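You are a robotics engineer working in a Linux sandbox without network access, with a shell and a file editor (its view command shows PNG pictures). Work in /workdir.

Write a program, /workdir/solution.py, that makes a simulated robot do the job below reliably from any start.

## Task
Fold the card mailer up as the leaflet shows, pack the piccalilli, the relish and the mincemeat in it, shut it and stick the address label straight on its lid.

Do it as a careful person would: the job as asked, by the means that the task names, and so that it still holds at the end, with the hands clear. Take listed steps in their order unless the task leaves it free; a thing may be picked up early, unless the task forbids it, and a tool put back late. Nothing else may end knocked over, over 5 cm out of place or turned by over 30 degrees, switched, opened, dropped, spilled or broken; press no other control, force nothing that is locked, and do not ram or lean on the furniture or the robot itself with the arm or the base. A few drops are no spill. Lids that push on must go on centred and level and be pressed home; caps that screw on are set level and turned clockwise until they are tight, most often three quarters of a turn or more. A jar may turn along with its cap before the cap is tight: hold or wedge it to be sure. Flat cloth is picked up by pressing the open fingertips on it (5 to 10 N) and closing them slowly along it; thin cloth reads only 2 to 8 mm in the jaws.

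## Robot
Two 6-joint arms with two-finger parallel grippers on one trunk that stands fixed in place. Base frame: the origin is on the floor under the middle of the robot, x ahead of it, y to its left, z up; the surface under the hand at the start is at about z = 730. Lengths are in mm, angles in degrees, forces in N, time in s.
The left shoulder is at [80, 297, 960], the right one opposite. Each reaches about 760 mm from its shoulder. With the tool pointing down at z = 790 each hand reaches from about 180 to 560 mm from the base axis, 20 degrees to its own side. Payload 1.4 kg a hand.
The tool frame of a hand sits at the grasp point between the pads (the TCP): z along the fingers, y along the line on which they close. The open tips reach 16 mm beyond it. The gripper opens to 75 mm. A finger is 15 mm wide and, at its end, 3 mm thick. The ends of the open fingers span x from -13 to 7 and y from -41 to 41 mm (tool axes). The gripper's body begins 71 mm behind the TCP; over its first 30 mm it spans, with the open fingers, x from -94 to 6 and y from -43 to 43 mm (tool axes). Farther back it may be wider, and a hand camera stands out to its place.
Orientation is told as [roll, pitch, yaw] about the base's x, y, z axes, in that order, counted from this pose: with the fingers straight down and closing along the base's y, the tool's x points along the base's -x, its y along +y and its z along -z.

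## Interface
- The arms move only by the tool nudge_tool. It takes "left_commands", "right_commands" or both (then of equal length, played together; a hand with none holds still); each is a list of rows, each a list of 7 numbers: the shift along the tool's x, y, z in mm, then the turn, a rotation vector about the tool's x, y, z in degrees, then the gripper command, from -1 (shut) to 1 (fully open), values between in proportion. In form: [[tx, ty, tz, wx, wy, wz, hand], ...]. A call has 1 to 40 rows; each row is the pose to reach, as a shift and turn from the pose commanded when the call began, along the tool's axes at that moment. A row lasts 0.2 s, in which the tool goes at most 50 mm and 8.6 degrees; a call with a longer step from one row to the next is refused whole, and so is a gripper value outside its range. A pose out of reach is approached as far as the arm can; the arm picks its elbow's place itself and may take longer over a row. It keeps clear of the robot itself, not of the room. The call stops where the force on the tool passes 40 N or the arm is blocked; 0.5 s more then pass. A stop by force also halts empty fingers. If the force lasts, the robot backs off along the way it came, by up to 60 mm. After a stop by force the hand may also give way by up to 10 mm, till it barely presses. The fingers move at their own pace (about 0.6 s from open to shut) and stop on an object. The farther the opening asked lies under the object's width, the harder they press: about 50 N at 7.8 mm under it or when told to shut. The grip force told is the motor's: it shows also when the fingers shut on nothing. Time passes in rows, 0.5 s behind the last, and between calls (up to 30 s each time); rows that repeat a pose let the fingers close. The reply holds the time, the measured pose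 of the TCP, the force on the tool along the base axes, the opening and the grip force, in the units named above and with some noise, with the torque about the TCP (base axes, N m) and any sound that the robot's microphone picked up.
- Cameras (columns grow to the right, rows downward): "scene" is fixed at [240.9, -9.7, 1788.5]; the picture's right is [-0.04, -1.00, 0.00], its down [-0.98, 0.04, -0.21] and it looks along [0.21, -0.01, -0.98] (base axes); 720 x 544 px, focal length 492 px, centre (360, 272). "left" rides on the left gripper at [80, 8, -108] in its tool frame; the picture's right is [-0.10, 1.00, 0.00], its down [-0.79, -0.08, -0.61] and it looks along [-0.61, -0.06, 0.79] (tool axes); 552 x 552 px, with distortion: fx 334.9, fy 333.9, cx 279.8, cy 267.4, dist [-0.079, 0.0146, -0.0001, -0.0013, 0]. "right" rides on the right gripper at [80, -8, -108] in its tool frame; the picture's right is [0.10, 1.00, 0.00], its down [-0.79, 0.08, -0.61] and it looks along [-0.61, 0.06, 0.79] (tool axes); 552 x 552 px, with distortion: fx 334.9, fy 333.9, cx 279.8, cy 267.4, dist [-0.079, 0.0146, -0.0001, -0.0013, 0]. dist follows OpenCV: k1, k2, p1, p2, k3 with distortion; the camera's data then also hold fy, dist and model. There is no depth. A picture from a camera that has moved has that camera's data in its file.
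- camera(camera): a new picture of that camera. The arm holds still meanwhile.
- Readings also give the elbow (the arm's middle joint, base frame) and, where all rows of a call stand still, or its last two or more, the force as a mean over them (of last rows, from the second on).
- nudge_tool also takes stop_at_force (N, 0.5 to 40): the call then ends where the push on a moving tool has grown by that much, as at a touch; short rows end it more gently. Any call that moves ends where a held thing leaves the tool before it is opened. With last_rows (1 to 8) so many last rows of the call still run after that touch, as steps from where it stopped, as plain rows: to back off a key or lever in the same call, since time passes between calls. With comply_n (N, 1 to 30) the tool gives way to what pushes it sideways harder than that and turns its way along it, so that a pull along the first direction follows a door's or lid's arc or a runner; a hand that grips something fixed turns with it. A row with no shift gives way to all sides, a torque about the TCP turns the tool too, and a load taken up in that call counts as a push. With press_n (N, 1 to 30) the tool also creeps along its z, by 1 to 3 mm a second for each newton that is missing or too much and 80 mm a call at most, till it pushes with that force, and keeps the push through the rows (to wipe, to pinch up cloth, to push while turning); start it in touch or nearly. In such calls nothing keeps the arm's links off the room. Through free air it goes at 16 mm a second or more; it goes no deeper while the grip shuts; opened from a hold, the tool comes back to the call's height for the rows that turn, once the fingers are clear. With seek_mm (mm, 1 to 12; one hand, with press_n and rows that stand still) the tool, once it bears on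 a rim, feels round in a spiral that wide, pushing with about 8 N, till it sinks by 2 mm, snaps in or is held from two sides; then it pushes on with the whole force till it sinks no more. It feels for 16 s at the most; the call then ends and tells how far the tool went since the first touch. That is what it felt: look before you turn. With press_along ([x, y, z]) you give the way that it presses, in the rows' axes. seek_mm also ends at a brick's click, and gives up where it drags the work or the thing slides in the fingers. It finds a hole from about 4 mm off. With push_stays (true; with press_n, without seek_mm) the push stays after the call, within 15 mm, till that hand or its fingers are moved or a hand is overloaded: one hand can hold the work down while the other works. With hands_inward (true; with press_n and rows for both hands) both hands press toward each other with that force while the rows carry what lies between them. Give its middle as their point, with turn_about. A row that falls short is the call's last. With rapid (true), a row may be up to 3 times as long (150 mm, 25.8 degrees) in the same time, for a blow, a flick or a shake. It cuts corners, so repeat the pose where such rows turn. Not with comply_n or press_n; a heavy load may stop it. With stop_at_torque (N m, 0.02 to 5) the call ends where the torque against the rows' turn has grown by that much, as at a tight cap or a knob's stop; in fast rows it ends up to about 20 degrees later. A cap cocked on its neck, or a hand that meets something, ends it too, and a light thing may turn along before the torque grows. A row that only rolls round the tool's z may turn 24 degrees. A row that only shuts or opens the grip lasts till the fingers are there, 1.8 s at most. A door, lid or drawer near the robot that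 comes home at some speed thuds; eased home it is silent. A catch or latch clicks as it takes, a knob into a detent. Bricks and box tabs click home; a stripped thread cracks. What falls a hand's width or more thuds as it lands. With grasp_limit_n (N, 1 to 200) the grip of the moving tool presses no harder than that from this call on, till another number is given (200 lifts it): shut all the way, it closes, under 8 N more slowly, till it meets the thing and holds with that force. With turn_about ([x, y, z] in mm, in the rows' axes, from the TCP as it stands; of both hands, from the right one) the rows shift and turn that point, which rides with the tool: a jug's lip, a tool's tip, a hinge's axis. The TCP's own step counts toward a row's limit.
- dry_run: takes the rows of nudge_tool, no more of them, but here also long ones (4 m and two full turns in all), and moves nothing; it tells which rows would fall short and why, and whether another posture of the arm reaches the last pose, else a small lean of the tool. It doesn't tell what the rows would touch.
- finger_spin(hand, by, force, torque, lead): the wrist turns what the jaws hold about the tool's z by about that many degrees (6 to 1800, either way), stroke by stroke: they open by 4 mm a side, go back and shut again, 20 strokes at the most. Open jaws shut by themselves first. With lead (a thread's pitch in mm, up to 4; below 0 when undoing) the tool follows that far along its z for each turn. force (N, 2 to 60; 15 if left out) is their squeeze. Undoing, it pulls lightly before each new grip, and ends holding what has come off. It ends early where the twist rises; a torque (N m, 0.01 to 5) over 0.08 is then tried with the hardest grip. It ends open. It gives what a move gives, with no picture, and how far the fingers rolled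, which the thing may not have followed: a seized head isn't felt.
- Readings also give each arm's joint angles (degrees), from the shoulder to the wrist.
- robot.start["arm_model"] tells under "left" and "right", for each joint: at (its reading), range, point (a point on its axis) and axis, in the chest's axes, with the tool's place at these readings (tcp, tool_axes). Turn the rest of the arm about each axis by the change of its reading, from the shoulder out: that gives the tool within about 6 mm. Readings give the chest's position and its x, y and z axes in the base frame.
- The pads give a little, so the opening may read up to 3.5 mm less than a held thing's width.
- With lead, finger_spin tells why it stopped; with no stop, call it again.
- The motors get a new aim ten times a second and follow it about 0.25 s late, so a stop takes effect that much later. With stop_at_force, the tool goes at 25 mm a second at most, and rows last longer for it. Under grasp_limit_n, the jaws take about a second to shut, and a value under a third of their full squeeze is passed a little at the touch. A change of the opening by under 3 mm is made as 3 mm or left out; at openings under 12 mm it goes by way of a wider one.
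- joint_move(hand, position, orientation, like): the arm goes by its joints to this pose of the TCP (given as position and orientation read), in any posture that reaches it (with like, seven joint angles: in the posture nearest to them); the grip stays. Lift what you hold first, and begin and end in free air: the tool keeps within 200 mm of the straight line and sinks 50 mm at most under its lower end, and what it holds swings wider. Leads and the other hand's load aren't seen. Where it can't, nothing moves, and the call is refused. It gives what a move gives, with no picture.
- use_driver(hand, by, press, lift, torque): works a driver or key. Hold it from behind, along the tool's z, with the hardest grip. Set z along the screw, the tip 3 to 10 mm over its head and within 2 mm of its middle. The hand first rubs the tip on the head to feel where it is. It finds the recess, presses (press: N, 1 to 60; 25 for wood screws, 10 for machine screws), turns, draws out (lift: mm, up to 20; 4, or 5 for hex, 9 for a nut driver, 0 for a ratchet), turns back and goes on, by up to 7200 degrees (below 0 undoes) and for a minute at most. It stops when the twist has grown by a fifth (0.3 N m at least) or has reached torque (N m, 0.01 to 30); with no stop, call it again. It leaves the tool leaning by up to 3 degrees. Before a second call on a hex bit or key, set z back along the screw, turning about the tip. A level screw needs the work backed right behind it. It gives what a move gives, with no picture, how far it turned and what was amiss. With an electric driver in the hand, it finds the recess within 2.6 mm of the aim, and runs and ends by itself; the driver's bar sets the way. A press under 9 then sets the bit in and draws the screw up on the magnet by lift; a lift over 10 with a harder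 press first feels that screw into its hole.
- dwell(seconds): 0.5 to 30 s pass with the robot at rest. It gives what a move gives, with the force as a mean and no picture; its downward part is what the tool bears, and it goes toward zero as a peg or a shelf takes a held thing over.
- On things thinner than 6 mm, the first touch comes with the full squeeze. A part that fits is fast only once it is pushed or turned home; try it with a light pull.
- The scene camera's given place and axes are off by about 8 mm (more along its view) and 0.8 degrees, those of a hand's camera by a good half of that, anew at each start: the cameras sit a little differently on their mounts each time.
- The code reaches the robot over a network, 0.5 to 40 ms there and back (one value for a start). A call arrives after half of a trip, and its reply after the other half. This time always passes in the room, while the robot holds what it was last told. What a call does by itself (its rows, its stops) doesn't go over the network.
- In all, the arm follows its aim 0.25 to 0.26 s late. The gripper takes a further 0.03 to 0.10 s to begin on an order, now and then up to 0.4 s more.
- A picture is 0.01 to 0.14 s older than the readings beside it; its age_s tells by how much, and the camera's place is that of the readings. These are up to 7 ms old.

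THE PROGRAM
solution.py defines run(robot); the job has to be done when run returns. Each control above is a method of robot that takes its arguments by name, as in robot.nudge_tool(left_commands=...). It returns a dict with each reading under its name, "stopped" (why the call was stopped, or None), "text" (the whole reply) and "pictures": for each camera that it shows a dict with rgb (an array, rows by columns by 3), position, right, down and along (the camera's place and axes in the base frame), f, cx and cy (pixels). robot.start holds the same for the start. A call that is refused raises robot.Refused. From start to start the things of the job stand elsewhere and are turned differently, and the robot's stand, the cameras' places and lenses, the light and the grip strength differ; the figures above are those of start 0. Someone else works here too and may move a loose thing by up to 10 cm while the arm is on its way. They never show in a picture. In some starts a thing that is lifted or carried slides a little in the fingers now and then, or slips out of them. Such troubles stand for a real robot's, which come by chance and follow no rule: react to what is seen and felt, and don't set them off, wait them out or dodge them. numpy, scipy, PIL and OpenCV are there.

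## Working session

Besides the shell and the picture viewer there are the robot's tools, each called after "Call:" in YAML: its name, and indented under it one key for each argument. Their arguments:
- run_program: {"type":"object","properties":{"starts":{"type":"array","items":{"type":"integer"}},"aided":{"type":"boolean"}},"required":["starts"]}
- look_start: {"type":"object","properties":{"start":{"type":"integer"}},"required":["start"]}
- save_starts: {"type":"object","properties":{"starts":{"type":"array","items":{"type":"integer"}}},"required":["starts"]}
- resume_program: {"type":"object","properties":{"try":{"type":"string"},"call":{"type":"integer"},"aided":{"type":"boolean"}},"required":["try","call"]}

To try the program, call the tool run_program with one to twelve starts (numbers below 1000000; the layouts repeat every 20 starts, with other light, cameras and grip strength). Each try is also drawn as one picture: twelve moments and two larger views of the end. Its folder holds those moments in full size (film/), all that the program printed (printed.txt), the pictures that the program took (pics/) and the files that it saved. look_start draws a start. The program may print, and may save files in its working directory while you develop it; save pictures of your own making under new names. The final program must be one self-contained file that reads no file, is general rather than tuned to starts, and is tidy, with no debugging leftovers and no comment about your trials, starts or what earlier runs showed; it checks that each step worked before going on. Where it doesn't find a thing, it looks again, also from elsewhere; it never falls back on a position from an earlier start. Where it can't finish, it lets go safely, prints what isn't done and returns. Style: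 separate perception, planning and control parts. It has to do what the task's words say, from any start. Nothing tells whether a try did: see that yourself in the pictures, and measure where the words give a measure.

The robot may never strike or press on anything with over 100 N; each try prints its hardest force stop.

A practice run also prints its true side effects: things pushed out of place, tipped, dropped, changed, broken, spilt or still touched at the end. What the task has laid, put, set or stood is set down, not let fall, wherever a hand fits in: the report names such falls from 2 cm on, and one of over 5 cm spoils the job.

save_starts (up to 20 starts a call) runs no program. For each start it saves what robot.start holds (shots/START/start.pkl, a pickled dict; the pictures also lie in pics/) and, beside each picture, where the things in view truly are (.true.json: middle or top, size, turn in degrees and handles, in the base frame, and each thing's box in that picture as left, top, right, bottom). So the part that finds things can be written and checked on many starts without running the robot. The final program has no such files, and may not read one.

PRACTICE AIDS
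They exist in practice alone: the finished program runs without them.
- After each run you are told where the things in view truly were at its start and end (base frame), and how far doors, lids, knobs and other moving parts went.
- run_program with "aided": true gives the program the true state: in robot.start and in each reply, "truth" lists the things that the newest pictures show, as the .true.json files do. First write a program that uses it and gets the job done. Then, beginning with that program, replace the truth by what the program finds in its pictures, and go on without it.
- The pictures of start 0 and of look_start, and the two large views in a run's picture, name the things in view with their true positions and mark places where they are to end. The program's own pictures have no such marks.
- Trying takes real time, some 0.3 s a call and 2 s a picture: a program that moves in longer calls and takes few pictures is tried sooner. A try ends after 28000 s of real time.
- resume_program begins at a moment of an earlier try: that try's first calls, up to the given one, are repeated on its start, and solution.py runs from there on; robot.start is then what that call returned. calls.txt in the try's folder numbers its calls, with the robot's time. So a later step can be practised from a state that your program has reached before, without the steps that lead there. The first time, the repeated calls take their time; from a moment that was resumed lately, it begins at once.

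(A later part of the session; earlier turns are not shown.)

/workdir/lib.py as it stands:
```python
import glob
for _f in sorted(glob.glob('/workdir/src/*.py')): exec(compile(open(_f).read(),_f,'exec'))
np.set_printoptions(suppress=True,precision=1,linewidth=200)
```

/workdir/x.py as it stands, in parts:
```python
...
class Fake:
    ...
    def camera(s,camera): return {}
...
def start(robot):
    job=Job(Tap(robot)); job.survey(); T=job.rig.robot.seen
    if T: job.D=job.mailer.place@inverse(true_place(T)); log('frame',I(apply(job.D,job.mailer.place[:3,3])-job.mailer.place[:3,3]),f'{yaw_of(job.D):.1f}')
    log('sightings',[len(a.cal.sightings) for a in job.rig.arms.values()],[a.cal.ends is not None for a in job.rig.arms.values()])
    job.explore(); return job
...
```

```bash
cd /workdir; sed -n '370,392p;476,498p;676,692p' runs/136_start472/calls.txt | tr '\n' ';'; echo; ls runs/136_start472/pics | wc -l; ls runs/136_start472/pics | grep png | tr '\n' ' ' | cut -c1-3000; cat x.py; cat dev_solution.py
```

```text
370 878.0 s nudge_tool;371 879.8 s nudge_tool;372 881.1 s nudge_tool;373 882.5 s nudge_tool;374 883.9 s nudge_tool;375 885.3 s nudge_tool;376 886.6 s nudge_tool;377 888.0 s nudge_tool;378 889.4 s nudge_tool;379 890.5 s nudge_tool;380 891.9 s nudge_tool;381 892.7 s joint_move;382 893.8 s nudge_tool;383 894.6 s joint_move;384 895.5 s nudge_tool;385 897.5 s nudge_tool;386 899.2 s nudge_tool;387 904.2 s nudge_tool;388 905.2 s nudge_tool;389 906.5 s nudge_tool;390 909.5 s nudge_tool;391 910.6 s nudge_tool;392 911.8 s nudge_tool;476 1075.6 s nudge_tool;477 1076.8 s nudge_tool;478 1078.0 s nudge_tool;479 1079.1 s nudge_tool;480 1080.3 s nudge_tool;481 1081.4 s nudge_tool;482 1082.6 s nudge_tool;483 1083.5 s nudge_tool;484 1084.7 s nudge_tool;485 1086.2 s nudge_tool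;486 1087.1 s nudge_tool;487 1087.8 s joint_move;488 1089.4 s nudge_tool;489 1089.4 s camera;490 1092.7 s nudge_tool;491 1093.5 s joint_move;492 1100.3 s nudge_tool;493 1100.4 s camera;494 1100.4 s camera;495 1105.6 s nudge_tool;496 1105.7 s camera;497 1112.6 s nudge_tool;498 1114.6 s nudge_tool;676 1453.6 s nudge_tool;677 1454.8 s nudge_tool;678 1455.9 s nudge_tool;679 1457.1 s nudge_tool;680 1458.2 s nudge_tool;681 1459.4 s nudge_tool;682 1460.5 s nudge_tool;683 1461.7 s nudge_tool;684 1463.5 s nudge_tool;685 1464.3 s joint_move;686 1465.6 s nudge_tool;687 1466.4 s joint_move;688 1467.5 s nudge_tool;689 1468.9 s nudge_tool;690 1470.2 s nudge_tool;691 1471.6 s nudge_tool;692 1473.5 s nudge_tool;
222
000_left.png 000_right.png 000_scene.png 002_scene.png 005_left.png 007_left.png 010_left.png 012_left.png 015_left.png 017_left.png 021_left.png 024_left.png 026_left.png 029_left.png 031_left.png 035_left.png 037_left.png 041_left.png 047_right.png 050_right.png 052_right.png 055_right.png 057_right.png 060_right.png 062_right.png 065_right.png 069_right.png 071_right.png 074_right.png 076_right.png 079_right.png 081_right.png 085_right.png 087_right.png 090_left.png 092_left.png 094_left.png 098_left.png 105_left.png 106_right.png 108_left.png 112_left.png 123_left.png 125_left.png 128_left.png 139_left.png 153_left.png 154_right.png 176_left.png 177_right.png 202_left.png 203_right.png 218_left.png 219_right.png 256_left.png 257_right.png 277_left.png 278_right.png 304_left.png 305_right.png 324_left.png 325_right.png 352_left.png 353_right.png 371_left.png 372_right.png 390_left.png 391_right.png 408_left.png 409_right.png 450_left.png 451_right.png 470_left.png 471_right.png 508_left.png 509_right.png 511_left.png 517_left.png 541_left.png 545_left.png 546_right.png 548_left.png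 554_left.png 575_left.png 578_left.png 579_right.png 581_left.png 585_left.png 596_left.png 598_left.png 602_left.png 622_left.png 625_left.png 626_right.png 635_left.png 661_left.png 662_right.png 671_right.png 699_left.png 700_right.png 719_left.png 720_right.png 757_left.png 758_right.png 760_right.png 774_left.png 777_left.png 792_left.png 793_right.png 794_left.png 797_right.png 
# helpers for experiments only
import sys; sys.path.insert(0,'/workdir')
import lib
from lib import *
import pickle, json, builtins, os, time, glob, traceback
QUIET=set(); HALT=set(); REAL=set()
def truth(r):
    return {t['name'].replace('card mailer ','').replace('card mailer','M'):t for t in r.get('truth',[])}
KEYS=['time','_position','_orientation','_ft_force','_moment','_width','_grip_force','_joint','_elbow','chest','joints allow','mean force','stops so far']
def extra(r): return ' | '.join(l for l in r['text'].split('\n') if not any(k in l.split(':')[0] for k in KEYS))
def log(*a):
    if os.getcwd()=='/workdir': return builtins.print(*a,flush=True)
    with open('log.txt','a') as f: builtins.print(*a,file=f)
def I(v): return ','.join(str(int(round(x))) for x in v)
class Tap:
    """counts calls so that a saved state can be resumed"""
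    def __init__(s,robot,n=0): s._r=robot; s.n=n; s.start=robot.start; s.Refused=robot.Refused; s.seen=truth(robot.start); s.fresh={}
    def __getattr__(s,k):
        f=getattr(s._r,k)
        def g(**kw):
            r=f(**kw); s.n+=1; s.seen.update(truth(r)); s.fresh={**s.fresh,**truth(r)} if k=='camera' else truth(r)
            if r.get('stopped') or (k=='nudge_tool' and extra(r)): log('   call',s.n,k,extra(r)[:230])
            return r
        return g
class Fake:
    Refused=KeyboardInterrupt
    def __init__(s,n): s.n=n; s.t=0; s.fresh={}
    def camera(s,camera): return {}
    def dwell(s,seconds): s.t+=seconds; s.n+=1
def fake_send(self,commands,**o):
    rows=max(len(c) for c in commands.values()); self.robot.t+=rows*.2+.5; self.robot.n+=1; self.clicks+=1
    for a,c in commands.items():
        g=min(platform_gap(t,a.opening) for t in c)
        if g<3: log('   PLATFORM gap',a.hand,round(g))
        b=self.other(a); g=arms_margin(a,np.array(c),a.opening,Stance(b,b.told[None],b.opening)).min()
        if g<-10: log('   ARMS',a.hand,round(g),self.robot.n)
        a.told=c[-1]; a.q=a.cal.motor_angles(a.kin.solve(a.wanted),a.lead); a.width=41 if o.get('grasp_limit_n')==30 or (a.opening==0 and a.width==41) else a.opening
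    self.reply={**self.reply,'time':round(self.robot.t,1),'truth':[],'stopped':None}
def go_fake(): Rig.send=fake_send; Rig.note=lambda s,r: r; Rig.look=lambda s,a: type("V",(),{"pose":a.pose@a.cal.mount}); lib.find_board=lambda v,p: Block(p,(-130.5,264),(-430,430),(-12,-3)); lib.find_label=lambda v,z: shifted(SHUTTING_PLACE,LABEL_SPOT)
def isfake(job): return isinstance(job.rig.robot,Fake)
def save(job,name):
    if isfake(job): return
    r=job.rig.robot; job.rig.robot=None; job.seen=r.seen; rep=job.rig.reply; job.rig.reply={k:v for k,v in rep.items() if k!='pictures'}
    for a in job.rig.arms.values():
        if a.cal.ends: a.cal.ends[0].rgb=a.cal.ends[0].image=None
    pickle.dump((job,r.n),open(f'at{r.n}.pkl','wb')); job.rig.robot=r; job.rig.reply=rep
def restore(robot,run,call,start='*'):
    job,n=pickle.load(open(glob.glob(f'/workdir/runs/{run:03d}_*start{start}')[0]+f'/at{call}.pkl','rb'))
    job.tries=getattr(job,"tries",Counter()); job.count=Counter()
    for name in re.findall(rf'STEP (.*) #{call} ',open(glob.glob(f'/workdir/runs/{run:03d}_*start{start}')[0]+'/log.txt').read())[-1:]: job.tries[name]-=int(job.tries[name]>0)
    job.handy=getattr(job,'handy',set()); job.upset=getattr(job,'upset',getattr(job,'dropped',set())); job.last_roll=getattr(job,'last_roll',None); job.last_step=getattr(job,'last_step',None)
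    for a in job.rig.arms.values(): a.casts=getattr(a,'casts',[np.ones(3)])
    if robot is None: job.rig.robot=Fake(n); job.rig.robot.seen=job.seen; go_fake()
    else: job.rig.robot=Tap(robot,n); job.rig.note(robot.start); job.rig.robot.seen={**job.seen,**job.rig.robot.seen}
    return job
def layout(s):
    seen={}
    for f in glob.glob(f'/workdir/shots/{s}/pics/*.true.json'):
        d=json.load(open(f)); seen.update(truth({'truth':d if isinstance(d,list) else d.get('things',d)}))
    return seen
def fake_job(s):
    r=Fake(0); r.start=pickle.load(open(f'/workdir/shots/{s}/start.pkl','rb')); r.seen=layout(s); go_fake()
    job=Job(r); [(a.cal.set(x),a.restart()) for a,x in zip((job.left,job.right),pickle.load(open('/workdir/v/xs.pkl','rb')).get(int(s),[]))]; job.mailer=Mailer(true_place(r.seen)); job.D=np.eye(4); job.park(job.left,job.right); job.explore()
    return job
ab=lambda n:{'lid':'lid','left inner wall':'lin','right inner wall':'rin'}.get(n) or ''.join(w[0] for w in n.split())
def state(T):
    m=T.get('M')
    return (f"M{I(m['centre'])} y{m['yaw']:.0f} t{m['tilt']:.0f} " if m else '')+' '.join(f"{ab(n)}={t:.0f}" for n,t in sorted(true_angles(T).items()) if abs(t)>1.4)
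def at(R,p,pt=(0,0,16)): return pose(R,np.asarray(p,float)-R@np.asarray(pt,float))
def felt(a):
    tool,points,axes=a.kin.chain(a.links)
    J=np.cross(axes,apply(tool,a.tip)-points)/1000
    lag=a.lag; eff=a.STIFFNESS*(lag-a.FRICTION*a.way); s=a.STIFFNESS*a.FRICTION
    return np.linalg.lstsq(J/s[:,None],eff/s,rcond=None)[0]
_last={}
def changes(job):
    out=[]
    for t in state(job.rig.robot.fresh).split():
        k=t.split('=')[0] if '=' in t else t[0]
        if _last.get(k)!=t: out.append(t)
        _last[k]=t
    return ' '.join(out)
def labelstate(job):
    t=job.rig.robot.fresh.get('address label')
    return ['L',I(t['centre']),t['yaw'],t['tilt']] if t and job.last_step=='stick the label on' else []
def trace(job,a,s=''):
    if isfake(job) or s.strip() in QUIET: return
    log(' ',s,f't={job.rig.reply["time"]:.0f}',a.hand[0],I(apply(inverse(job.mailer.place),a.at)),'m',I(a.miss),'F',I(felt(a)),f'w{a.width:.0f}',changes(job),*labelstate(job))
def describe(t):
    z=t[:3,2]; lean=float(lean_of(t[:3,:3])); tw=math.degrees(math.atan2(z[1],z[0]))
    R=turn(np.cross(heading(tw),Z),lean).T@t[:3,:3]@TOOL_DOWN if lean>.1 else t[:3,:3]@TOOL_DOWN
    return f"{yaw_of(R):.0f}/{lean:.0f}/{tw if lean>.1 else 0:.0f}"
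def trace_plan(arm,cost,*paths):
    log('   plan',arm.hand[0],f'{cost:.0f}',*([] if 'plan' in QUIET else ['|'+describe(p[0])+(' '+describe(p[-1]) if len(p)>1 else '') for p in paths]))
class Halt(BaseException): pass
T0=time.time()
def trace_step(job,name):
    if name=='look again': return
    save(job,name); log('STEP',name,f'#{job.rig.robot.n} t={job.rig.reply["time"]:.0f} real={time.time()-T0:.0f} cpu={time.process_time():.0f}')
    job.count=getattr(job,'count',Counter()); job.count[name]+=1
    if name in HALT or (name,job.count[name]) in HALT or ('*',job.count[name]) in HALT: raise Halt
lib.trace_error=lambda e: isinstance(e,Trouble) or log('CRASH',traceback.format_exc()[-700:])
lib.trace_fit=lambda a: a>.75 or log(' NOTE agreement',round(a,2))
lib.trace,lib.trace_plan,lib.trace_step=trace,trace_plan,trace_step
lib.print=lambda *a: (log('PRINT',*a),os.getcwd()=='/workdir' or builtins.print(*a))
# ---------------------------------------------------------------- truth stand-ins
def true_place(T):
    m=T['M']; ax=[math.degrees(math.atan2(*(np.array(T[n]['axis'][1::-1])*s)))-90 for n,s in(('front wall',1),('back wall',-1)) if n in T and 'axis' in T[n]]
    return flat_pose(*m['centre'][:2],np.mean(ax) if ax else m['yaw']+90,CARD_Z)
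def true_angles(T):
    A={n:t['now'] for n,t in T.items() if n in PANELS and 'now' in t}
    R=true_place(T)[:3,:3] if 'M' in T else np.eye(3)
    for s,k in SIDES.items():
        for e,g in (('front',-1),('back',1)):
            if f'{s} {e} ear' in A: a=k*np.array(T[f'{s} {e} ear']['axis'])@R; A.setdefault(e+' wall',math.degrees(math.atan2(g*a[2],a[0])))
    for s,k in SIDES.items():
        if s+' lid wing' in A and 'back wall' in A: a=k*np.array(T[s+' lid wing']['axis'])@R; A.setdefault('lid',(math.degrees(math.atan2(a[2],a[0]))+60)%360-60-A['back wall'])
    return A
def true_jar(job,n):
    t=job.rig.robot.seen[n]; return pose(None,apply(job.D,vec(*t['centre'])-19*Z))
def true_label(job):
    t=job.rig.robot.seen['address label']; return job.D@flat_pose(*t['centre'][:2],t['yaw']+90,t['centre'][2])
def keep(job,kind,views,**more):
    if isfake(job): return
    r=job.rig.robot; vs=[{**{k:v for k,v in w.__dict__.items() if k in('f','centre','dist','given','pose','hand','width')},'png':cv2.imencode('.png',w.rgb,[cv2.IMWRITE_PNG_COMPRESSION,1])[1]} for w in views]
    pickle.dump(dict(views=vs,mailer=job.mailer,fresh=r.fresh,seen=dict(r.seen),D=getattr(job,'D',None),jars=dict(job.jars),label=job.label,board=job.board,hands={h:(a.pose,a.width) for h,a in job.rig.arms.items()},**more),open(f'{kind}{r.n:04d}.pkl','wb'))
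def _label(job,views):
    job.label=true_label(job); job.feeder=Block(job.label,(-8,113),(-60,58),(-75,0)); return True
def _jar(job,views,name,**k):
    if name not in job.jars and name not in job.mailer.contents: job.jars[name]=true_jar(job,name)
    if name in job.jars and well_packed(name,inverse(job.mailer.place)@job.jars[name]): job.mailer=job.mailer.filled({**job.mailer.contents,name:JAR_SLOTS[name]}); del job.jars[name]
    return 0
def _mailer(job,views,before):
    if isfake(job):
        if any(is_locked(job.mailer,s) for s in SIDES): job.mailer=job.mailer.bent({'front wall':90,'back wall':90})
        return True
    T=job.rig.robot.fresh
    job.mailer=job.mailer.moved(job.D@true_place(T) if 'M' in T else job.mailer.place).bent(true_angles(T))
def _wrap(kind,standin,after=None):
    real=getattr(Job,'see_'+kind,None)
    def f(job,views,*a,**k):
        if isfake(job): return standin(job,views,*a,**k)
        if k.get('worst')!=5: keep(job,kind,views,args=a[:1])
        job.out=out=real(job,views,*a,**k)
        if after: after(job,*a[:1],**k)
        return out
    setattr(Job,'see_'+kind,f)
def _after_mailer(job,*a):
    T=job.rig.robot.fresh; m=job.mailer; err=''
    if True:
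        A=true_angles(T); bad={n:t for n,t in A.items() if abs(t-m.angles[n])>12 and 'top' not in n and 'inner' not in n}
        err=' '.join(f"{ab(n)}~{m.angles[n]:.0f}" for n in PANELS if (abs(A[n]-m.angles[n])>4 if n in A else abs(m.angles[n]-a[0].angles[n])>4))
        if 'M' in T:
            e=untwist(inverse(job.D@true_place(T))@m.place)[[0,1,5]]; err='| err '+I(e)+' '+err
            if (np.abs(e).max()>5 or bad) and 'fix' in REAL: err+=' VISIONFAIL'; _mailer(job,None,None)
        else: err=I([*m.place[:2,3],yaw_of(m.place)])+' '+err
    log(' SEE',f'#{job.rig.robot.n}',state(T),err)
def _after_jar(job,n,worst=np.inf,**k):
    t=job.rig.robot.seen.get(n); j=job.jars.get(n); c=job.mailer.contents.get(n)
    p=j[:3,3] if j is not None else job.mailer.point('base',*c,0) if c is not None else 0*Z
    e=p-true_jar(job,n)[:3,3] if t else 0*Z
    if worst!=5 or (np.abs(e).max()>10 and _last.get(n)!=I(e)): _last[n]=I(e); log(' JAR',f'#{job.rig.robot.n}',n[:4],'in '+I(c) if c is not None else I(p),'LYING'*int(j is not None and j[2,2]<.9),f'fit {job.out:.0f}','err',I(e),'tilt '+str(t['tilt']) if t and t['tilt']>2 else '')
def _after_label(job,*a):
    t=job.rig.robot.seen.get('address label')
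    if t and job.label is not None: log(' LABEL',job.out,'err',I(untwist(inverse(true_label(job))@job.label)[[0,1,2,5]]),t['tilt'])
_wrap('label',_label,_after_label); _wrap('jar',_jar,_after_jar); _wrap('mailer',_mailer,_after_mailer); _wrap('loose_label',lambda *a:0,lambda job,*a:log('  true',*labelstate(job),'M',round(yaw_of(job.mailer.place),1)))
lib.trace_note=lambda *a: log(' NOTE',*a)
def start(robot):
    job=Job(Tap(robot)); job.survey(); T=job.rig.robot.seen
    if T: job.D=job.mailer.place@inverse(true_place(T)); log('frame',I(apply(job.D,job.mailer.place[:3,3])-job.mailer.place[:3,3]),f'{yaw_of(job.D):.1f}')
    log('sightings',[len(a.cal.sightings) for a in job.rig.arms.values()],[a.cal.ends is not None for a in job.rig.arms.values()])
    job.explore(); return job
def finish(job):
    try: job.work(); job.withdraw()
    except Halt: log('HALT')
    except Exception: log('CRASH',traceback.format_exc()[-700:])
    T=job.rig.robot.seen; save(job,'end')
    log('END',f'#{job.rig.robot.n} t={job.rig.reply["time"]:.0f} real={time.time()-T0:.0f}',[n for n,_ in job.steps()][:1],*([] if isfake(job) or not T else [state(T),[(I(T[n]['centre']),T[n]['yaw'],T[n]['tilt']) for n in JARS+('address label',)]]))
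def why(job,a,t,turns=None,n=6):
    turns=ANY_WAY if turns is None else turns
    c=t.liking(turns) if t.liking else np.zeros(len(turns)); ok=np.isfinite(c); tools=touching(turns,t)[ok]
    q=a.kin.solve(tools); sl=a.cal.slack(q); room=Room([t.mailer],job.things()); cloud=room.cloud; f,r=margins(a,tools,t.width,room)
    print(t.point,'liked',ok.sum(),'reach',(sl>4).sum(),'room',((sl>4)&(r>-8)).sum())
    for i in np.argsort(-np.minimum(2*(sl-4),r+8))[:n]:
        T=tools[i:i+1]; b=a.kin.forearm(T)
        print('  ',describe(tools[i]),'slack',round(sl[i]),q[i].round(0),'fing',round(f[i]),'rest',round(r[i]),'plat',round(platform_gap(tools[i],t.width)),'platball',round((PLATFORM.distance(b)-Kinematics.RADII).min()),'body',hand_gaps(T,t.width,cloud)[1].round(0),'ball',ball_gaps(b,cloud).round(0))

def adopt(robot,run,step,start):
    """takes over a moment of an unlogged try, with the calibration of a logged try on the same start"""
    call=re.findall(rf'STEP {step} #(\d+) ',open(glob.glob(f'/workdir/runs/{run:03d}_*start{start}')[0]+'/log.txt').read())[0]
    job=restore(robot,run,int(call),start); rig=job.rig
    for a in rig.arms.values(): a.opening=75. if a.width>70 else a.width; a.restart(); a.unsure=True; rig.look(a)
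    T=rig.robot.fresh
    job.mailer=job.mailer.moved(job.D@true_place(T)).bent(true_angles(T))
    for n in job.jars: job.jars[n]=true_jar(job,n)
    job.observe()
    return job
import sys; sys.path.insert(0,'/workdir')
from x import *
def run(robot):
    HALT.add(('*',5)); finish(start(robot))
```

```bash
cd /workdir; sed -n '304,692p' src/e_job.py
```

```text
    def drift(self, holder):
        """How far the mailer has gone from its place with the hand that grips it."""
        return (holder.miss - self.grip_offset) * (1, 1, 0)

    def carry(self, arm, place, force=0.0):
        """Moves the mailer, which this hand holds, to a place."""
        tool = place @ inverse(self.mailer.place) @ arm.wanted
        self.make_room(arm, tool)
        self.rig.drive(arm, [tool], [-force * Z], step=8, swing=2)
        self.mailer = self.mailer.moved(place)
        trace(self, arm, "carry")

    def grips(self, arm, there, walls, force):
        """Ways of holding the mailer by a wall at a new place, priced for taking it where it is."""
        holds = by_walls(there, arm.hand, walls, force)
        here = self.mailer.place @ inverse(there.place) @ holds.tools
        room = Room([there.moved(self.mailer.place)], self.things())
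        return holds._replace(prices=holds.prices + strain(arm, here, holds.width, room))

    def bring(self, holder, there, strokes, walls, force):
        """Takes the mailer by a wall to where these strokes are to be made; returns the poses for them."""
        hold, paths = self.plan_hold(strokes, self.grips(holder, there, walls, force))
        self.take_wall(holder, self.mailer.place @ inverse(there.place) @ hold)
        self.carry(holder, there.place)
        return paths

    def put_down(self, arm):
        """Lets go of a wall, once the hand no longer strains against it."""
        drift, arm.trim = self.drift(arm), np.zeros(6)
        self.rig.move(arm, shifted(arm.wanted, drift))
        self.mailer = self.mailer.moved(shifted(self.mailer.place, drift))
        self.release(arm, 28, 55)

    def draw_mailer(self, place):
        """Draws the mailer by a wall to a place that suits the arms."""
        there = self.mailer.bent({"front wall": 90}).moved(place)
        arm = self.nearer_arm(self.mailer.place[:3, 3])
        walls = ["front", "side"] if is_locked(there, arm.hand) else ["front"]
        for hold, cost in holding_poses(arm, self.grips(arm, there, walls, 0), Room([there], self.things()), 1):
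            trace_plan(arm, cost, [hold])
            self.take_wall(arm, self.mailer.place @ inverse(there.place) @ hold)
            self.carry(arm, there.place)
            arm.insist()
            self.carry(arm, there.place)
            self.put_down(arm)
        self.observe()


class Job(Bench):
    """The steps of the job. Each ends with a look at what it has done."""

    # ------------------------------------------------------------------ folding the tray

    def raise_front_edge(self):
        """Pinches the flat front wall between its edge and the floor, and rolls the hand to lift the edge."""
        rig, place, failed = self.rig, self.mailer.place, self.tries["raise the front edge"] - 1
        arm, y = edge_pinches((self.left, self.right), place, 26)[failed // 3]

        def tool(roll, x, z):
            return edge_pinch(arm, place, y, roll - 1.5 * (failed % 3), x, z)

        arm.tip = fingertip(75, arm.side)
        self.make_room(arm, tool(26, -37, 0))
        self.go(arm, tool(-2.5, -33, 25), 75)
        rig.move(arm, tool(-2.5, -33, 7), step=8)
        rig.settle(arm)
        rig.drive(arm, [tool(-2.5, -33, 0), tool(-3, -33, 0)], [0 * Z, -14 * Z], step=3)
        arm.tip = fingertip(67, arm.side)
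        rig.move(arm, tool(-3, -35, 0), width=67, push=-26 * Z)
        arm.tip = fingertip(65, arm.side)
        rig.move(arm, tool(-3, -37, 0), width=52, push=-26 * Z, grasp_limit_n=17, rest=5)
        trace(self, arm, "pinched")
        arm.tip = fingertip(arm.width, arm.side)
        rig.drive(arm, [tool(26, -37, 0)], [-26 * Z], swing=2)
        trace(self, arm, "rolled")
        rig.move(arm, tool(26, -35, 0), width=75, push=-14 * Z, grasp_limit_n=200)
        self.back_off(arm, [tool(26, -35, 0), tool(18, -35, 30)])
        self.observe({"front wall": 10})

    def raise_lid(self):
        """One hand presses the raised front edge down, which tips the lid up; the other goes under the lid."""
        arm, holder, mailer = self.right, self.left, self.mailer
        low, high = (tipped(mailer, angle).bent({"front wall": angle}) for angle in (5, mailer.angles["front wall"]))
        touches = [lid_touch(low, -1, 10, 0, (28, 3)), lid_touch(low, -1, 12, 0, (0, 3))]
        touches += back_wall_stroke(mailer, -1, (15, 30, 48, 66, 88))
        hold, (tools,) = self.plan_hold([self.stroke(arm, touches, turning=30)],
                                        pressing(mailer, "base", (-15, 5, 25), (0, 25, 50), 24))
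        press, _ = holding_poses(holder, pressing(high, "front wall", (-90,), (30,), 8), Room([high], self.things()), 1)[0]
        self.go(arm, shifted(tools[0], 12 * Z), 60)
        self.hold(holder, press, 8)
        self.reach(arm, touches[:2], tools[:2], 8)
        trace(self, arm, "under")
        self.let_go(holder)
        self.mailer = tipped(mailer, 5)
        self.hold(holder, hold, 24)
        self.mailer = mailer
        self.reach(arm, touches[2:], tools[2:])
        trace(self, arm, "raised")
        self.back_off(arm, tools[-2:2:-1] + [drawn_back(tools[3], 50)])
        self.let_go(holder)
        self.observe({"back wall": 45})

    def fold_front_wall(self):
        arm, holder, mailer = self.right, self.left, self.mailer
        touches = front_wall_stroke(mailer, -42, 1, 141)
        turns = gripping(mailer.direction("base", X), -Z, range(-32, 33, 8), (-5, -9))
        hold, (tools,) = self.plan_hold([self.stroke(arm, touches, turns, upright=0.008, turning=10)],
                                        pressing(mailer, "base", (12, 20), (25, 40, 55), 28))
        self.go(arm, shifted(tools[0], 25 * Z), 70)
        self.hold(holder, hold, 28)
        self.reach(arm, touches[:1], tools[:1], 8)
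        self.reach(arm, touches[1:2], tools[1:2], 6)
        self.reach(arm, touches[2:6], tools[2:6], 6)
        self.sweep(arm, touches[6:], tools[6:], 6)
        self.set_crease(arm, 10)
        self.back_off(arm, tools[-2:5:-1] + [shifted(tools[6], 40 * Z)])
        self.let_go(holder)
        self.observe({"front wall": 80})

    def fold_back_wall(self):
        arm, holder, mailer = self.right, self.left, self.mailer
        lifting = back_wall_stroke(mailer, -1, np.linspace(mailer.angles["back wall"] - 14, 125, 7))
        pushing = lid_push(mailer.bent({"back wall": 64}), (120, -62), min(151 + 3 * self.tries["fold the back wall"], 160))
        hold, (first, second) = self.plan_hold([self.stroke(arm, touches, turning=30) for touches in (lifting, pushing)],
                                               pressing(mailer, "left outer wall", (-20, 0), (160, 180), 28))
        self.go(arm, drawn_back(first[0], 50), 60)
        self.hold(holder, hold, 28)
        self.reach(arm, lifting[:4], first[:4])
        self.sweep(arm, lifting[4:], first[4:], 12)
        self.set_crease(arm, 4)
        self.back_off(arm, first[-2:1:-1] + [drawn_back(first[2], 55)])
        trace(self, arm, "off")
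        self.mailer = pushing[0].mailer
        self.go(arm, drawn_back(second[0], 40), 0)
        self.reach(arm, pushing[:1], second[:1])
        self.sweep(arm, pushing[1:-1], second[1:-1])
        arm.trim = np.zeros(6)
        for force in (8, 11, 14, *range(16, 24)):
            self.reach(arm, [pushing[-1]._replace(push=force * unit(pushing[-1].into - Z))], second[-1:])
            trace(self, arm, "deep")
            if arm.miss @ pushing[-1].into > 0:
                break
        self.back_off(arm, second[-2::-1] + [drawn_back(second[0], 40)])
        self.let_go(holder)
        self.observe({"back wall": 90, "left back ear": -18, "right back ear": -18})

    def open_ears(self, side):
        """The ears that stand out so far that the side wall would catch them; a back ear has to lie well in."""
        least = {"front": 60, "back": 83 if self.tries[f"fold the {side} ears"] < 5 else 60}
        flat = self.mailer.angles[side + " outer wall"] < 22
        return [end for end in least if flat and self.mailer.angles[f"{side} {end} ear"] < least[end]]

    def fold_ears(self, side):
        arm = self.rig.arms[side]
        holder, mailer = self.rig.other(arm), self.mailer
        ends = self.open_ears(side)
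        strokes = [ear_stroke(mailer, side, end) for end in ends]
        holds = pressing(mailer, "base", (-20, 0, 20), holder.side * vec(0, 25, 50), 16)
        hold, paths = self.plan_hold([self.stroke(arm, touches) for touches in strokes], holds)
        self.hold(holder, hold, 16)
        for end, touches, tools in zip(ends, strokes, paths):
            ear = f"{side} {end} ear"
            self.go(arm, drawn_back(tools[0], 50), 44)
            self.reach(arm, touches[:1], tools[:1])
            self.reach(arm, touches[1:-2], tools[1:-2], 9, 2.5)
            self.sweep(arm, touches[-2:], tools[-2:], 9, 2.5)
            self.set_crease(arm, 3)
            away = [tools[-3], drawn_back(tools[-3], 50)] if mailer.angles[ear] < FLAT_EAR else [shifted(tools[-2], 50 * Z)]
            self.back_off(arm, [tools[-2]] + away)
            trace(self, arm, "off")
            self.mailer = self.mailer.bent({ear: 0.57 * touches[-1].mailer.angles[ear]})
        self.let_go(holder)
        self.observe()

    def right_back_wall(self):
        """Pushes the back wall upright, so that its ears lie low enough for the side walls to go over them."""
        arm, holder, touches = self.right, self.left, lid_push(self.mailer, (135, -55), 98)
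        hold, (tools,) = self.plan_hold([self.stroke(arm, touches)], pressing(self.mailer, "base", (-22, -8), (20, 45), 12))
        self.hold(holder, hold, 12)
        self.go(arm, drawn_back(tools[0], 40), 0)
        self.reach(arm, touches[:1], tools[:1])
        self.sweep(arm, touches[1:], tools[1:])
        self.set_crease(arm, 4)
        self.back_off(arm, [tools[0], drawn_back(tools[0], 40)], 6)
        self.let_go(holder)
        self.observe({"back wall": 89})

    def side_strokes(self, side, mailer):
        arm = self.rig.arms[side]
        turns = gripping(mailer.direction("base", Y), -Z, range(-40, 41, 5), range(-56, 57, 4))
        return [self.stroke(arm, side_touches(mailer, side, -22, roll_steps(mailer, side)), turns, turning=22),
                self.stroke(arm, [wall_top_touch(mailer, side)])]

    def roll_side_wall(self, side, strokes, paths):
        """While the other hand holds the mailer, takes a side flap up, rolls it over the ears and presses it home."""
        arm = self.rig.arms[side]
        rig, holder, mailer, clicks = self.rig, self.rig.other(arm), self.mailer, self.rig.clicks
        (rolling, (top,)), (tools, (press,)) = (stroke.touches for stroke in strokes), paths
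        if mailer.angles[side + " outer wall"] < 22:
            self.carry(holder, heeled(mailer, side, 8.5).place)
        self.go(arm, drawn_back(tools[0], 55), rolling[0].width)
        self.reach(arm, rolling[:2], tools[:2])
        self.carry(holder, mailer.place, 4)
        drift = self.drift(holder)
        for touch, tool in zip(rolling[2:-1], tools[2:-1]):
            self.reach(arm, [touch], [shifted(tool, drift)], 8)
            trace(self, arm, " roll")
            if arm.width > touch.width + 8:
                raise Trouble("the flap is caught between the fingers")
            if np.linalg.norm(touch.push[:2]) > 1.5:
                arm.insist()
            else:
                arm.trim = arm.trim / 2
        arm.tip = fingertip(0, 0)
        self.lock_side_wall(arm, tools[-1], rolling[-1].width, clicks)
        self.release(arm, 30, 65)
        trace(self, arm, "released")
        self.mailer, press = rolled(self.mailer, side, 90, 180), shifted(press, self.drift(holder))
        self.go(arm, shifted(press, 12 * Z), top.width)
        rig.settle(arm)
        self.reach(arm, [top._replace(push=-2 * Z), top], [press] * 2, 6)
        trace(self, arm, "pressed")
        self.let_go(arm)

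    def lock_side_wall(self, arm, tool, width, clicks):
        """Squeezes the rolled wall shut and strokes it downward, till its tab clicks into the floor."""
        rig = self.rig
        for _ in range(3):
            pinch = shifted(tool, self.drift(rig.other(arm)))
            rig.move(arm, pinch, width=0, rest=5, grasp_limit_n=200)
            trace(self, arm, "squeeze")
            rig.grip(arm, width)
            if rig.clicks == clicks:
                rig.drive(arm, [shifted(pinch, 20 * Z), pinch] * 2, [3 * Z, -4 * Z] * 2, 5, rest=2)
                trace(self, arm, "rub")
            if rig.clicks > clicks:
                break

    def fold_side(self, side):
        """Folds a side wall while the other hand holds the mailer by the front wall, or by the other side wall."""
        arm, holder = self.rig.arms[side], self.rig.arms[other_side(side)]
        mailer, last = self.mailer.bent({"front wall": 90}), is_locked(self.mailer, holder.hand)
        place = packing_place(self.board) if last else work_place(self.board, mailer)
        there = mailer.moved(clear_of_jars(place, self.jars.values(), arm.side))
        strokes, self.last_roll = self.side_strokes(side, there), (side, self.rig.clicks)
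        self.roll_side_wall(side, strokes, self.bring(holder, there, strokes, ["side" if last else "front"], 6))
        if last:
            self.go(arm, watch_pose(arm, self.mailer.moved(place)), 75)
            self.idle.add(arm)
            self.carry(holder, place)
        self.put_down(holder)
        self.observe(side_angles(side, 90, 180))

    def lean_back(self, angle, expected):
        """Pushes the upright lid back, out of the hands' way. The back wall leans with it unless a side wall holds it."""
        arm, holder, touches = self.right, self.left, lid_back(self.mailer, angle)
        spots = ("base", (-22, -8), (20, 45)) if held_square(self.mailer) else ("left outer wall", (-20, 0), (160, 180))
        hold, (tools,) = self.plan_hold([self.stroke(arm, touches)], pressing(self.mailer, *spots, 14))
        self.hold(holder, hold, 14)
        self.go(arm, drawn_back(tools[0], 30), 0)
        self.sweep(arm, touches, tools)
        self.set_crease(arm, 2)
        self.back_off(arm, tools[-2:0:-1])
        self.let_go(holder)
        self.observe(expected)

    # ------------------------------------------------------------------ the jars

    def places(self):
        """Where the blank lies, and will lie while it is folded."""
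        shapes = (self.mailer.bent(angles) for angles in ({}, {"back wall": 45}, {"front wall": 90, "back wall": 90}))
        return [self.mailer.place] + [work_place(self.board, shape) for shape in shapes]

    def jar_moves(self, arm, name, goal):
        jar = self.jars.pop(name)
        room = self.room()
        self.jars[name] = jar
        pick, place, cost = jar_transfer(arm, jar, goal, room)
        trace_plan(arm, cost, [pick, place])
        return pick, place, cost

    def take_jar(self, arm, name, pick):
        """Grips a jar and lifts it a little; returns by how much it sits off the grasp point, in the tool's axes."""
        rig, planned = self.rig, self.jars[name]
        arm.tip = 0 * Z
        self.go(arm, drawn_back(pick, 65), 64)
        rig.settle(arm, 2)
        standing, view = planned[2, 2] > 0.7 and planned[2, 3] < CARD_Z + 20, rig.look(arm)
        lost = standing and self.see_jar([view], name, worst=25) == np.inf
        moved = apply(self.jars.get(name, planned), JAR_GRIP) - apply(planned, JAR_GRIP)
        sight = unit(planned[:3, 3] - view.pose[:3, 3])
        off = (moved - sight * (moved @ sight)) * (1, 1, 0)
        if lost or np.linalg.norm(moved) > 22 or np.linalg.norm(off) > 14:
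            raise Trouble(f"the {name} is no longer where it was")
        pick = shifted(pick, off)
        if not rig.creep(arm, [drawn_back(pick, 40), drawn_back(pick, 18), pick]):
            raise Trouble(f"the hand does not get down to the {name}")
        rig.settle(arm, 3.5)
        rig.grip(arm, 0, grasp_limit_n=30)
        trace(self, arm, "gripped")
        off = -arm.miss @ pick[:3, :3] * (1, 0, 1)
        self.carried, self.mailer = (arm, pick, {name: self.jars.pop(name, planned)}), self.mailer.without(name)
        rig.move(arm, shifted(pick, (BOARD_Z + 18 - min(planned[2, 3], BOARD_Z)) * Z), step=8)
        self.check_held(arm, name)
        if arm.width < 39.3 and name not in self.upset:
            self.upset.add(name)
            raise Trouble(f"the {name} is gripped by its ends")
        return off

    def check_held(self, arm, name):
        if arm.width < 30:
            self.carried, self.jars[name] = None, pose(None, (*self.rig.last_stop(arm)[:2], BOARD_Z))
            self.upset.add(name)
            raise Trouble(f"the {name} is not in the hand")

    def set_jar_down(self, arm, place):
        self.rig.drive(arm, [place], [-3 * Z], 6, rest=3)
        trace(self, arm, "set")
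        self.rig.grip(arm, 52, grasp_limit_n=200)
        self.carried = None
        self.back_off(arm, [shifted(place, 40 * Z), drawn_back(shifted(place, 40 * Z), 30)])

    def put_back(self, arm, pick, jar):
        try:
            self.go(arm, shifted(pick, 16 * Z), 42, 33)
        except Trouble:
            self.rig.move(arm, shifted(arm.wanted, 40 * Z), shifted(pick, 70 * Z), shifted(pick, 16 * Z))
        self.jars.update(jar)
        self.set_jar_down(arm, pick)

    def move_aside(self, name):
        self.locate(name)
        self.stand_elsewhere(name)

    def stand_elsewhere(self, name):
        arm = self.nearer_arm(self.jars[name][:3, 3])
        goal = free_spot(arm, self.jars[name], self.board, self.places(), self.things())
        pick, place, cost = self.jar_moves(arm, name, goal)
        if not np.isfinite(cost):
            raise Trouble(f"the {name} is out of reach")
        place = place @ pose(None, -self.take_jar(arm, name, pick))
        self.go(arm, shifted(place, 16 * Z), 42, 33)
        self.check_held(arm, name)
        self.set_jar_down(arm, place)
        self.jars[name] = goal
        self.handy.add(name)
        self.idle.add(arm)
        self.see_jar([self.rig.look(arm)], name)

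    def look_in(self, name):
        """Looks again at a jar that counts as packed; returns whether it is."""
        self.jars[name] = self.jar_pose(name)
        self.locate(name)
        return name not in self.jars

    def unpack(self, name):
        """Takes a jar out of the tray where it leaves no room for another."""
        self.jars[name], self.mailer = self.jar_pose(name), self.mailer.without(name)
        self.stand_elsewhere(name)

    def pack(self, name):
        if not all(self.look_in(each) for each in self.upset & set(self.mailer.contents)):
            return
        self.locate(name)
        if name not in self.jars:
            return
        rig, arm, mailer = self.rig, self.nearer_arm(self.jars[name][:3, 3]), self.mailer
        slot = jar_slot(name, mailer.contents)
        goal = mailer.place @ pose(None, slot - arm.side * JAR_SHORTFALL * Y)
        pick, place, cost = self.jar_moves(arm, name, goal)
        gaps = {other: np.linalg.norm(spot - slot[:2]) for other, spot in jars_in(mailer, self.jars).items() if other != name}
        awkward = cost > 60 and not (gaps and name in self.handy and name not in jars_in(mailer, self.jars))
        if awkward or self.jars[name][2, 2] < 0.7 or over_edge(self.board, self.jars[name][:3, 3]):
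            return self.stand_elsewhere(name)
        if cost > 60 or min(gaps.values(), default=np.inf) < 2 * JAR_RADIUS:
            self.handy.discard(name)
            return self.unpack(min(gaps, key=lambda other: (other in mailer.contents, gaps[other])))
        self.make_room(arm, place, shifted(place, OVER_WALL))
        place = place @ pose(None, -self.take_jar(arm, name, pick))
        ahead = shifted(place, OVER_WALL + mailer.direction("base", X) * (CLEAR_OF_WINGS - slot[0]))
        way = [shifted(ahead, mailer.direction("base", Y) * (arm.side * 140 - slot[1])), ahead, shifted(place, OVER_WALL)]
        if abs(apply(inverse(mailer.place), arm.at)[1]) > 200:
            self.go(arm, shifted(way[0], 24 * Z - OVER_WALL), 42, 33)
            self.check_held(arm, name)
            rig.move(arm, *way)
        else:
            self.go(arm, way[-1], 42, 33)
        rig.settle(arm)
        self.check_held(arm, name)
```

View /workdir/runs/136_start472/film.png

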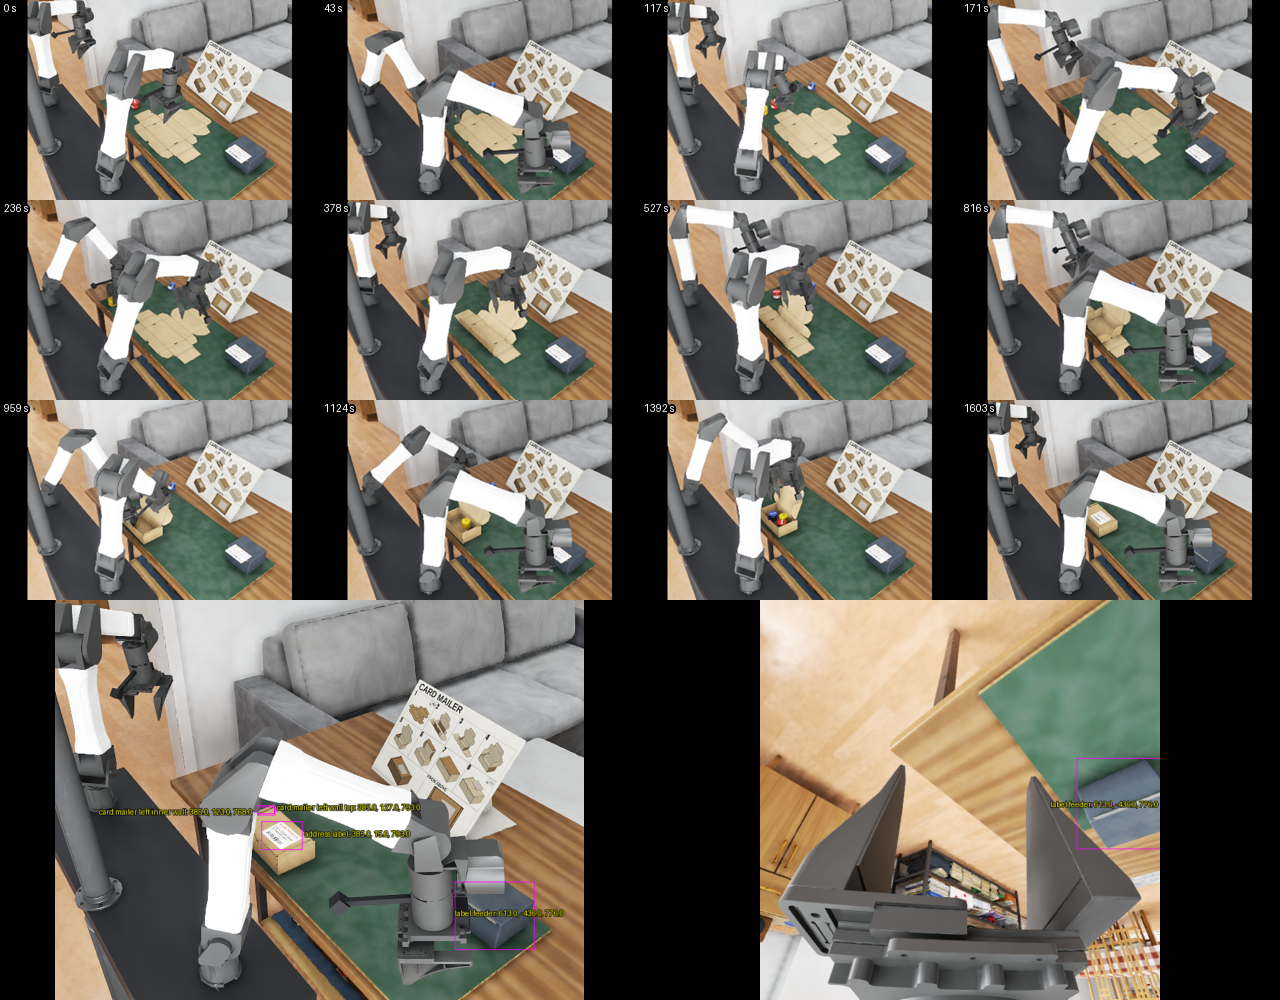

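```bash
cd /workdir; cat > v/map.py <<'E'
import sys,glob,os,re
d=f'runs/{sys.argv[1]}'
calls=[l.split() for l in open(d+'/calls.txt')]
pics=sorted(os.path.basename(p)[:-4] for p in glob.glob(d+'/pics/*.png'))[3:]
cams=[c for c in calls if c[3]=='camera']
out=[(int(c[0]),p) for c,p in zip(cams,pics)]+[(int(c[0]),c[3]) for c in calls if c[3] in('joint_move','dwell')]
print(' '.join(f'{n}:{p[:5]}' for n,p in sorted(out) if int(sys.argv[2])<=n<=int(sys.argv[3])))
E
python v/map.py 136_start472 80 740; echo; python v/map.py 136_start470 80 620
cat > solution.py <<'E'
def run(robot):
    print(robot.start["text"])
    for c in ("left","right","scene"):
        r=robot.camera(camera=c)
    print([(t["name"].replace("card mailer",""),round(t["now"])) for t in r.get("truth",[]) if "now" in t])
E
```

```text
84:105_l 85:106_r 87:108_l 90:112_l 100:123_l 102:125_l 104:128_l 114:139_l 126:153_l 127:154_r 146:176_l 147:177_r 165:dwell 170:202_l 171:203_r 184:218_l 185:219_r 198:dwell 219:256_l 220:257_r 233:dwell 238:277_l 239:278_r 250:dwell 258:dwell 263:304_l 264:305_r 277:dwell 282:324_l 283:325_r 295:dwell 303:dwell 308:352_l 309:353_r 321:dwell 326:371_l 327:372_r 339:dwell 344:390_l 345:391_r 356:dwell 361:408_l 362:409_r 381:joint 383:joint 401:450_l 402:451_r 415:dwell 420:470_l 421:471_r 457:508_l 458:509_r 460:511_l 466:517_l 487:joint 489:541_l 491:joint 493:545_l 494:546_r 496:548_l 502:554_l 522:575_l 525:578_l 526:579_r 528:581_l 532:585_l 542:596_l 544:598_l 548:602_l 568:622_l 571:625_l 572:626_r 580:635_l 597:dwell 606:661_l 607:662_r 615:671_r 634:dwell 643:699_l 644:700_r 662:719_l 663:720_r 685:joint 687:joint 694:dwell 699:757_l 700:758_r 702:760_r 716:774_l 719:777_l 733:792_l 734:793_r 735:794_l 738:797_r

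86:109_l 88:111_l 91:115_l 101:126_l 103:128_l 108:134_l 121:148_l 135:164_l 136:165_r 157:189_l 158:190_r 175:dwell 180:215_l 181:216_r 194:230_l 195:231_r 205:dwell 226:265_l 227:266_r 239:dwell 244:284_l 245:285_r 255:dwell 263:dwell 268:310_l 269:311_r 280:dwell 285:329_l 286:330_r 297:dwell 305:dwell 310:355_l 311:356_r 322:dwell 327:373_l 328:374_r 340:dwell 345:393_l 346:394_r 357:joint 359:joint 389:438_l 390:439_r 400:dwell 405:455_l 406:456_r 441:493_l 442:494_r 455:dwell 460:512_l 461:513_r 503:557_l 504:558_r 539:594_l 540:595_r 582:638_l 583:639_r 618:675_l 619:676_r
```

Call:
resume_program:
  try: "136_start472"
  call: 380
  aided: true

```text
start 472: the program ran to its end; ended at 892 s after 3 calls; force stops 0; side effects: parcel front is still touched; parcel right side is still touched; parcel right inner is still touched; picture: runs/137_start472/film.png
truly, at the start (base frame, mm): card mailer middle [445.0, -100.0, 740.0], turned -90.0 degrees; piccalilli middle [369.0, 154.0, 758.0], turned 127.0 degrees; card mailer inside top [449.0, -100.0, 742.0], turned -90.0 degrees; relish middle [446.0, 166.0, 758.0], turned -111.0 degrees; address label middle [561.0, -435.0, 814.0], turned -90.0 degrees; card mailer right front ear middle [368.0, -210.0, 740.0], turned to -0.0 degrees (shut 90.0, open 0.0); card mailer front wall middle [367.0, -100.0, 740.0], turned to 0.0 degrees (shut 90.0, open 0.0); card mailer right outer wall middle [445.0, -218.0, 740.0], turned to 0.0 degrees (shut 90.0, open 0.0); card mailer right wall top middle [445.0, -247.0, 740.0], turned to -0.0 degrees (shut 90.0, open 0.0); card mailer right inner wall middle [445.0, -276.0, 740.0], turned to -0.0 degrees (shut 90.0, open 0.0); card mailer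 right back ear middle [522.0, -210.0, 740.0], turned to 0.0 degrees (shut 90.0, open 0.0); parcel project board middle [512.0, -100.0, 734.0], turned -90.0 degrees; card mailer left front ear middle [368.0, 10.0, 740.0], turned to -0.0 degrees (shut 90.0, open 0.0); card mailer back wall middle [523.0, -100.0, 740.0], turned to -0.0 degrees (shut 90.0, open 0.0); card mailer left outer wall middle [445.0, 17.0, 740.0], turned to 0.0 degrees (shut 90.0, open 0.0); card mailer left wall top middle [445.0, 47.0, 740.0], turned to -0.0 degrees (shut 90.0, open 0.0)
truly, at the end (base frame, mm): card mailer middle [378.0, -1.0, 740.0], turned -89.0 degrees; relish middle [506.0, 241.0, 758.0], turned -31.0 degrees; mincemeat middle [722.0, 193.0, 755.0], turned -115.0 degrees; address label middle [561.0, -435.0, 814.0], turned -90.0 degrees; card mailer right front ear middle [351.0, -90.0, 766.0], turned to 89.4 degrees (shut 90.0, open 0.0); card mailer right inner wall middle [380.0, -77.0, 769.0], turned to 61.9 degrees (shut 90.0, open 0.0); card mailer right outer wall middle [381.0, -93.0, 767.0], turned to 88.9 degrees (shut 90.0, open 0.0); card mailer left front ear middle [346.0, 90.0, 766.0], turned to 76.9 degrees (shut 90.0, open 0.0); card mailer right wall top middle [381.0, -90.0, 793.0], turned to 97.9 degrees (shut 90.0, open 0.0); card mailer front wall middle [327.0, -3.0, 767.0], turned to 89.2 degrees (shut 90.0, open 0.0); card mailer right back ear middle [412.0, -88.0, 767.0], turned to 89.4 degrees (shut 90.0, open 0.0); card mailer left outer wall middle [375.0, 116.0, 741.0], turned to 0.9 degrees (shut 90.0, open 0.0); card mailer left back ear middle [407.0, 86.0, 767.0], turned to 93.3 degrees (shut 90.0, open 0.0); card mailer right lid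 wing middle [433.0, -99.0, 844.0], turned to -0.4 degrees (shut 90.0, open 0.0); card mailer back wall middle [432.0, 0.0, 767.0], turned to 86.1 degrees (shut 90.0, open 0.0); card mailer left lid wing middle [428.0, 99.0, 844.0], turned to -0.3 degrees (shut 90.0, open 0.0)
truly, parts that move: card mailer right front ear turns from 90 (shut) to 0 (open) degrees: -0 at the start, -2.7 to 161.8 on the way, 89.4 at the end; card mailer front wall turns from 90 (shut) to 0 (open) degrees: 0 at the start, 0 to 135.8 on the way, 89.2 at the end; card mailer right outer wall turns from 90 (shut) to 0 (open) degrees: 0 at the start, 0 to 90.5 on the way, 88.9 at the end; card mailer right wall top turns from 90 (shut) to 0 (open) degrees: -0 at the start, -0 to 98.1 on the way, 97.9 at the end; card mailer right inner wall turns from 90 (shut) to 0 (open) degrees: -0 at the start, -0 to 61.9 on the way, 61.9 at the end; card mailer right back ear turns from 90 (shut) to 0 (open) degrees: 0 at the start, -33.5 to 154.5 on the way, 89.4 at the end; card mailer left front ear turns from 90 (shut) to 0 (open) degrees: -0 at the start, -2.7 to 164.3 on the way, 76.9 at the end; card mailer back wall turns from 90 (shut) to 0 (open) degrees: -0 at the start, -0.1 to 150.4 on the way, 86.1 at the end
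time: 891.9
left_position: [325.9, 54.1, 774.4]
left_orientation: [-0.1, -39.6, -90.3]
left_ft_force: [-1.0, 0.7, 2.1]
left_moment: [0.2, -0.05, 0.05]
left_width: 2.6
left_grip_force: 30.8
left_joint angles: [33.1, 25.6, 0.0, 130.5, -0.2, 57.6, -50.1]
left_elbow: [172.0, 227.0, 1198.2]
right_position: [349.5, -79.4, 766.9]
right_orientation: [5.3, -21.3, -2.8]
right_ft_force: [2.7, 3.3, 1.7]
right_moment: [0.0, 0.09, -0.07]
right_width: 24.4
right_grip_force: 8.6
right_joint angles: [37.4, 28.0, 0.0, 123.4, 8.7, 99.4, 37.6]
right_elbow: [173.9, -212.0, 1192.9]
right joints allow a turn about the tool's z of: [80.0, -160.0]
chest position: [-0.0, -0.1, 959.9]
chest axes: [[1.0, 0.0, 0.0001], [0.0, 1.0, 0.0], [-0.0001, 0.0, 1.0]]
stopped in row 3 (right hand): the held thing left the tool; the commanded pose is now the measured one
[(' right front ear', 89), (' right inner wall', 62), (' right outer wall', 89), (' left front ear', 77), (' right wall top', 98), (' front wall', 89), (' right back ear', 89), (' left outer wall', 1), (' left back ear', 93), (' right lid wing', 0), (' back wall', 86), (' left lid wing', 0)]
```

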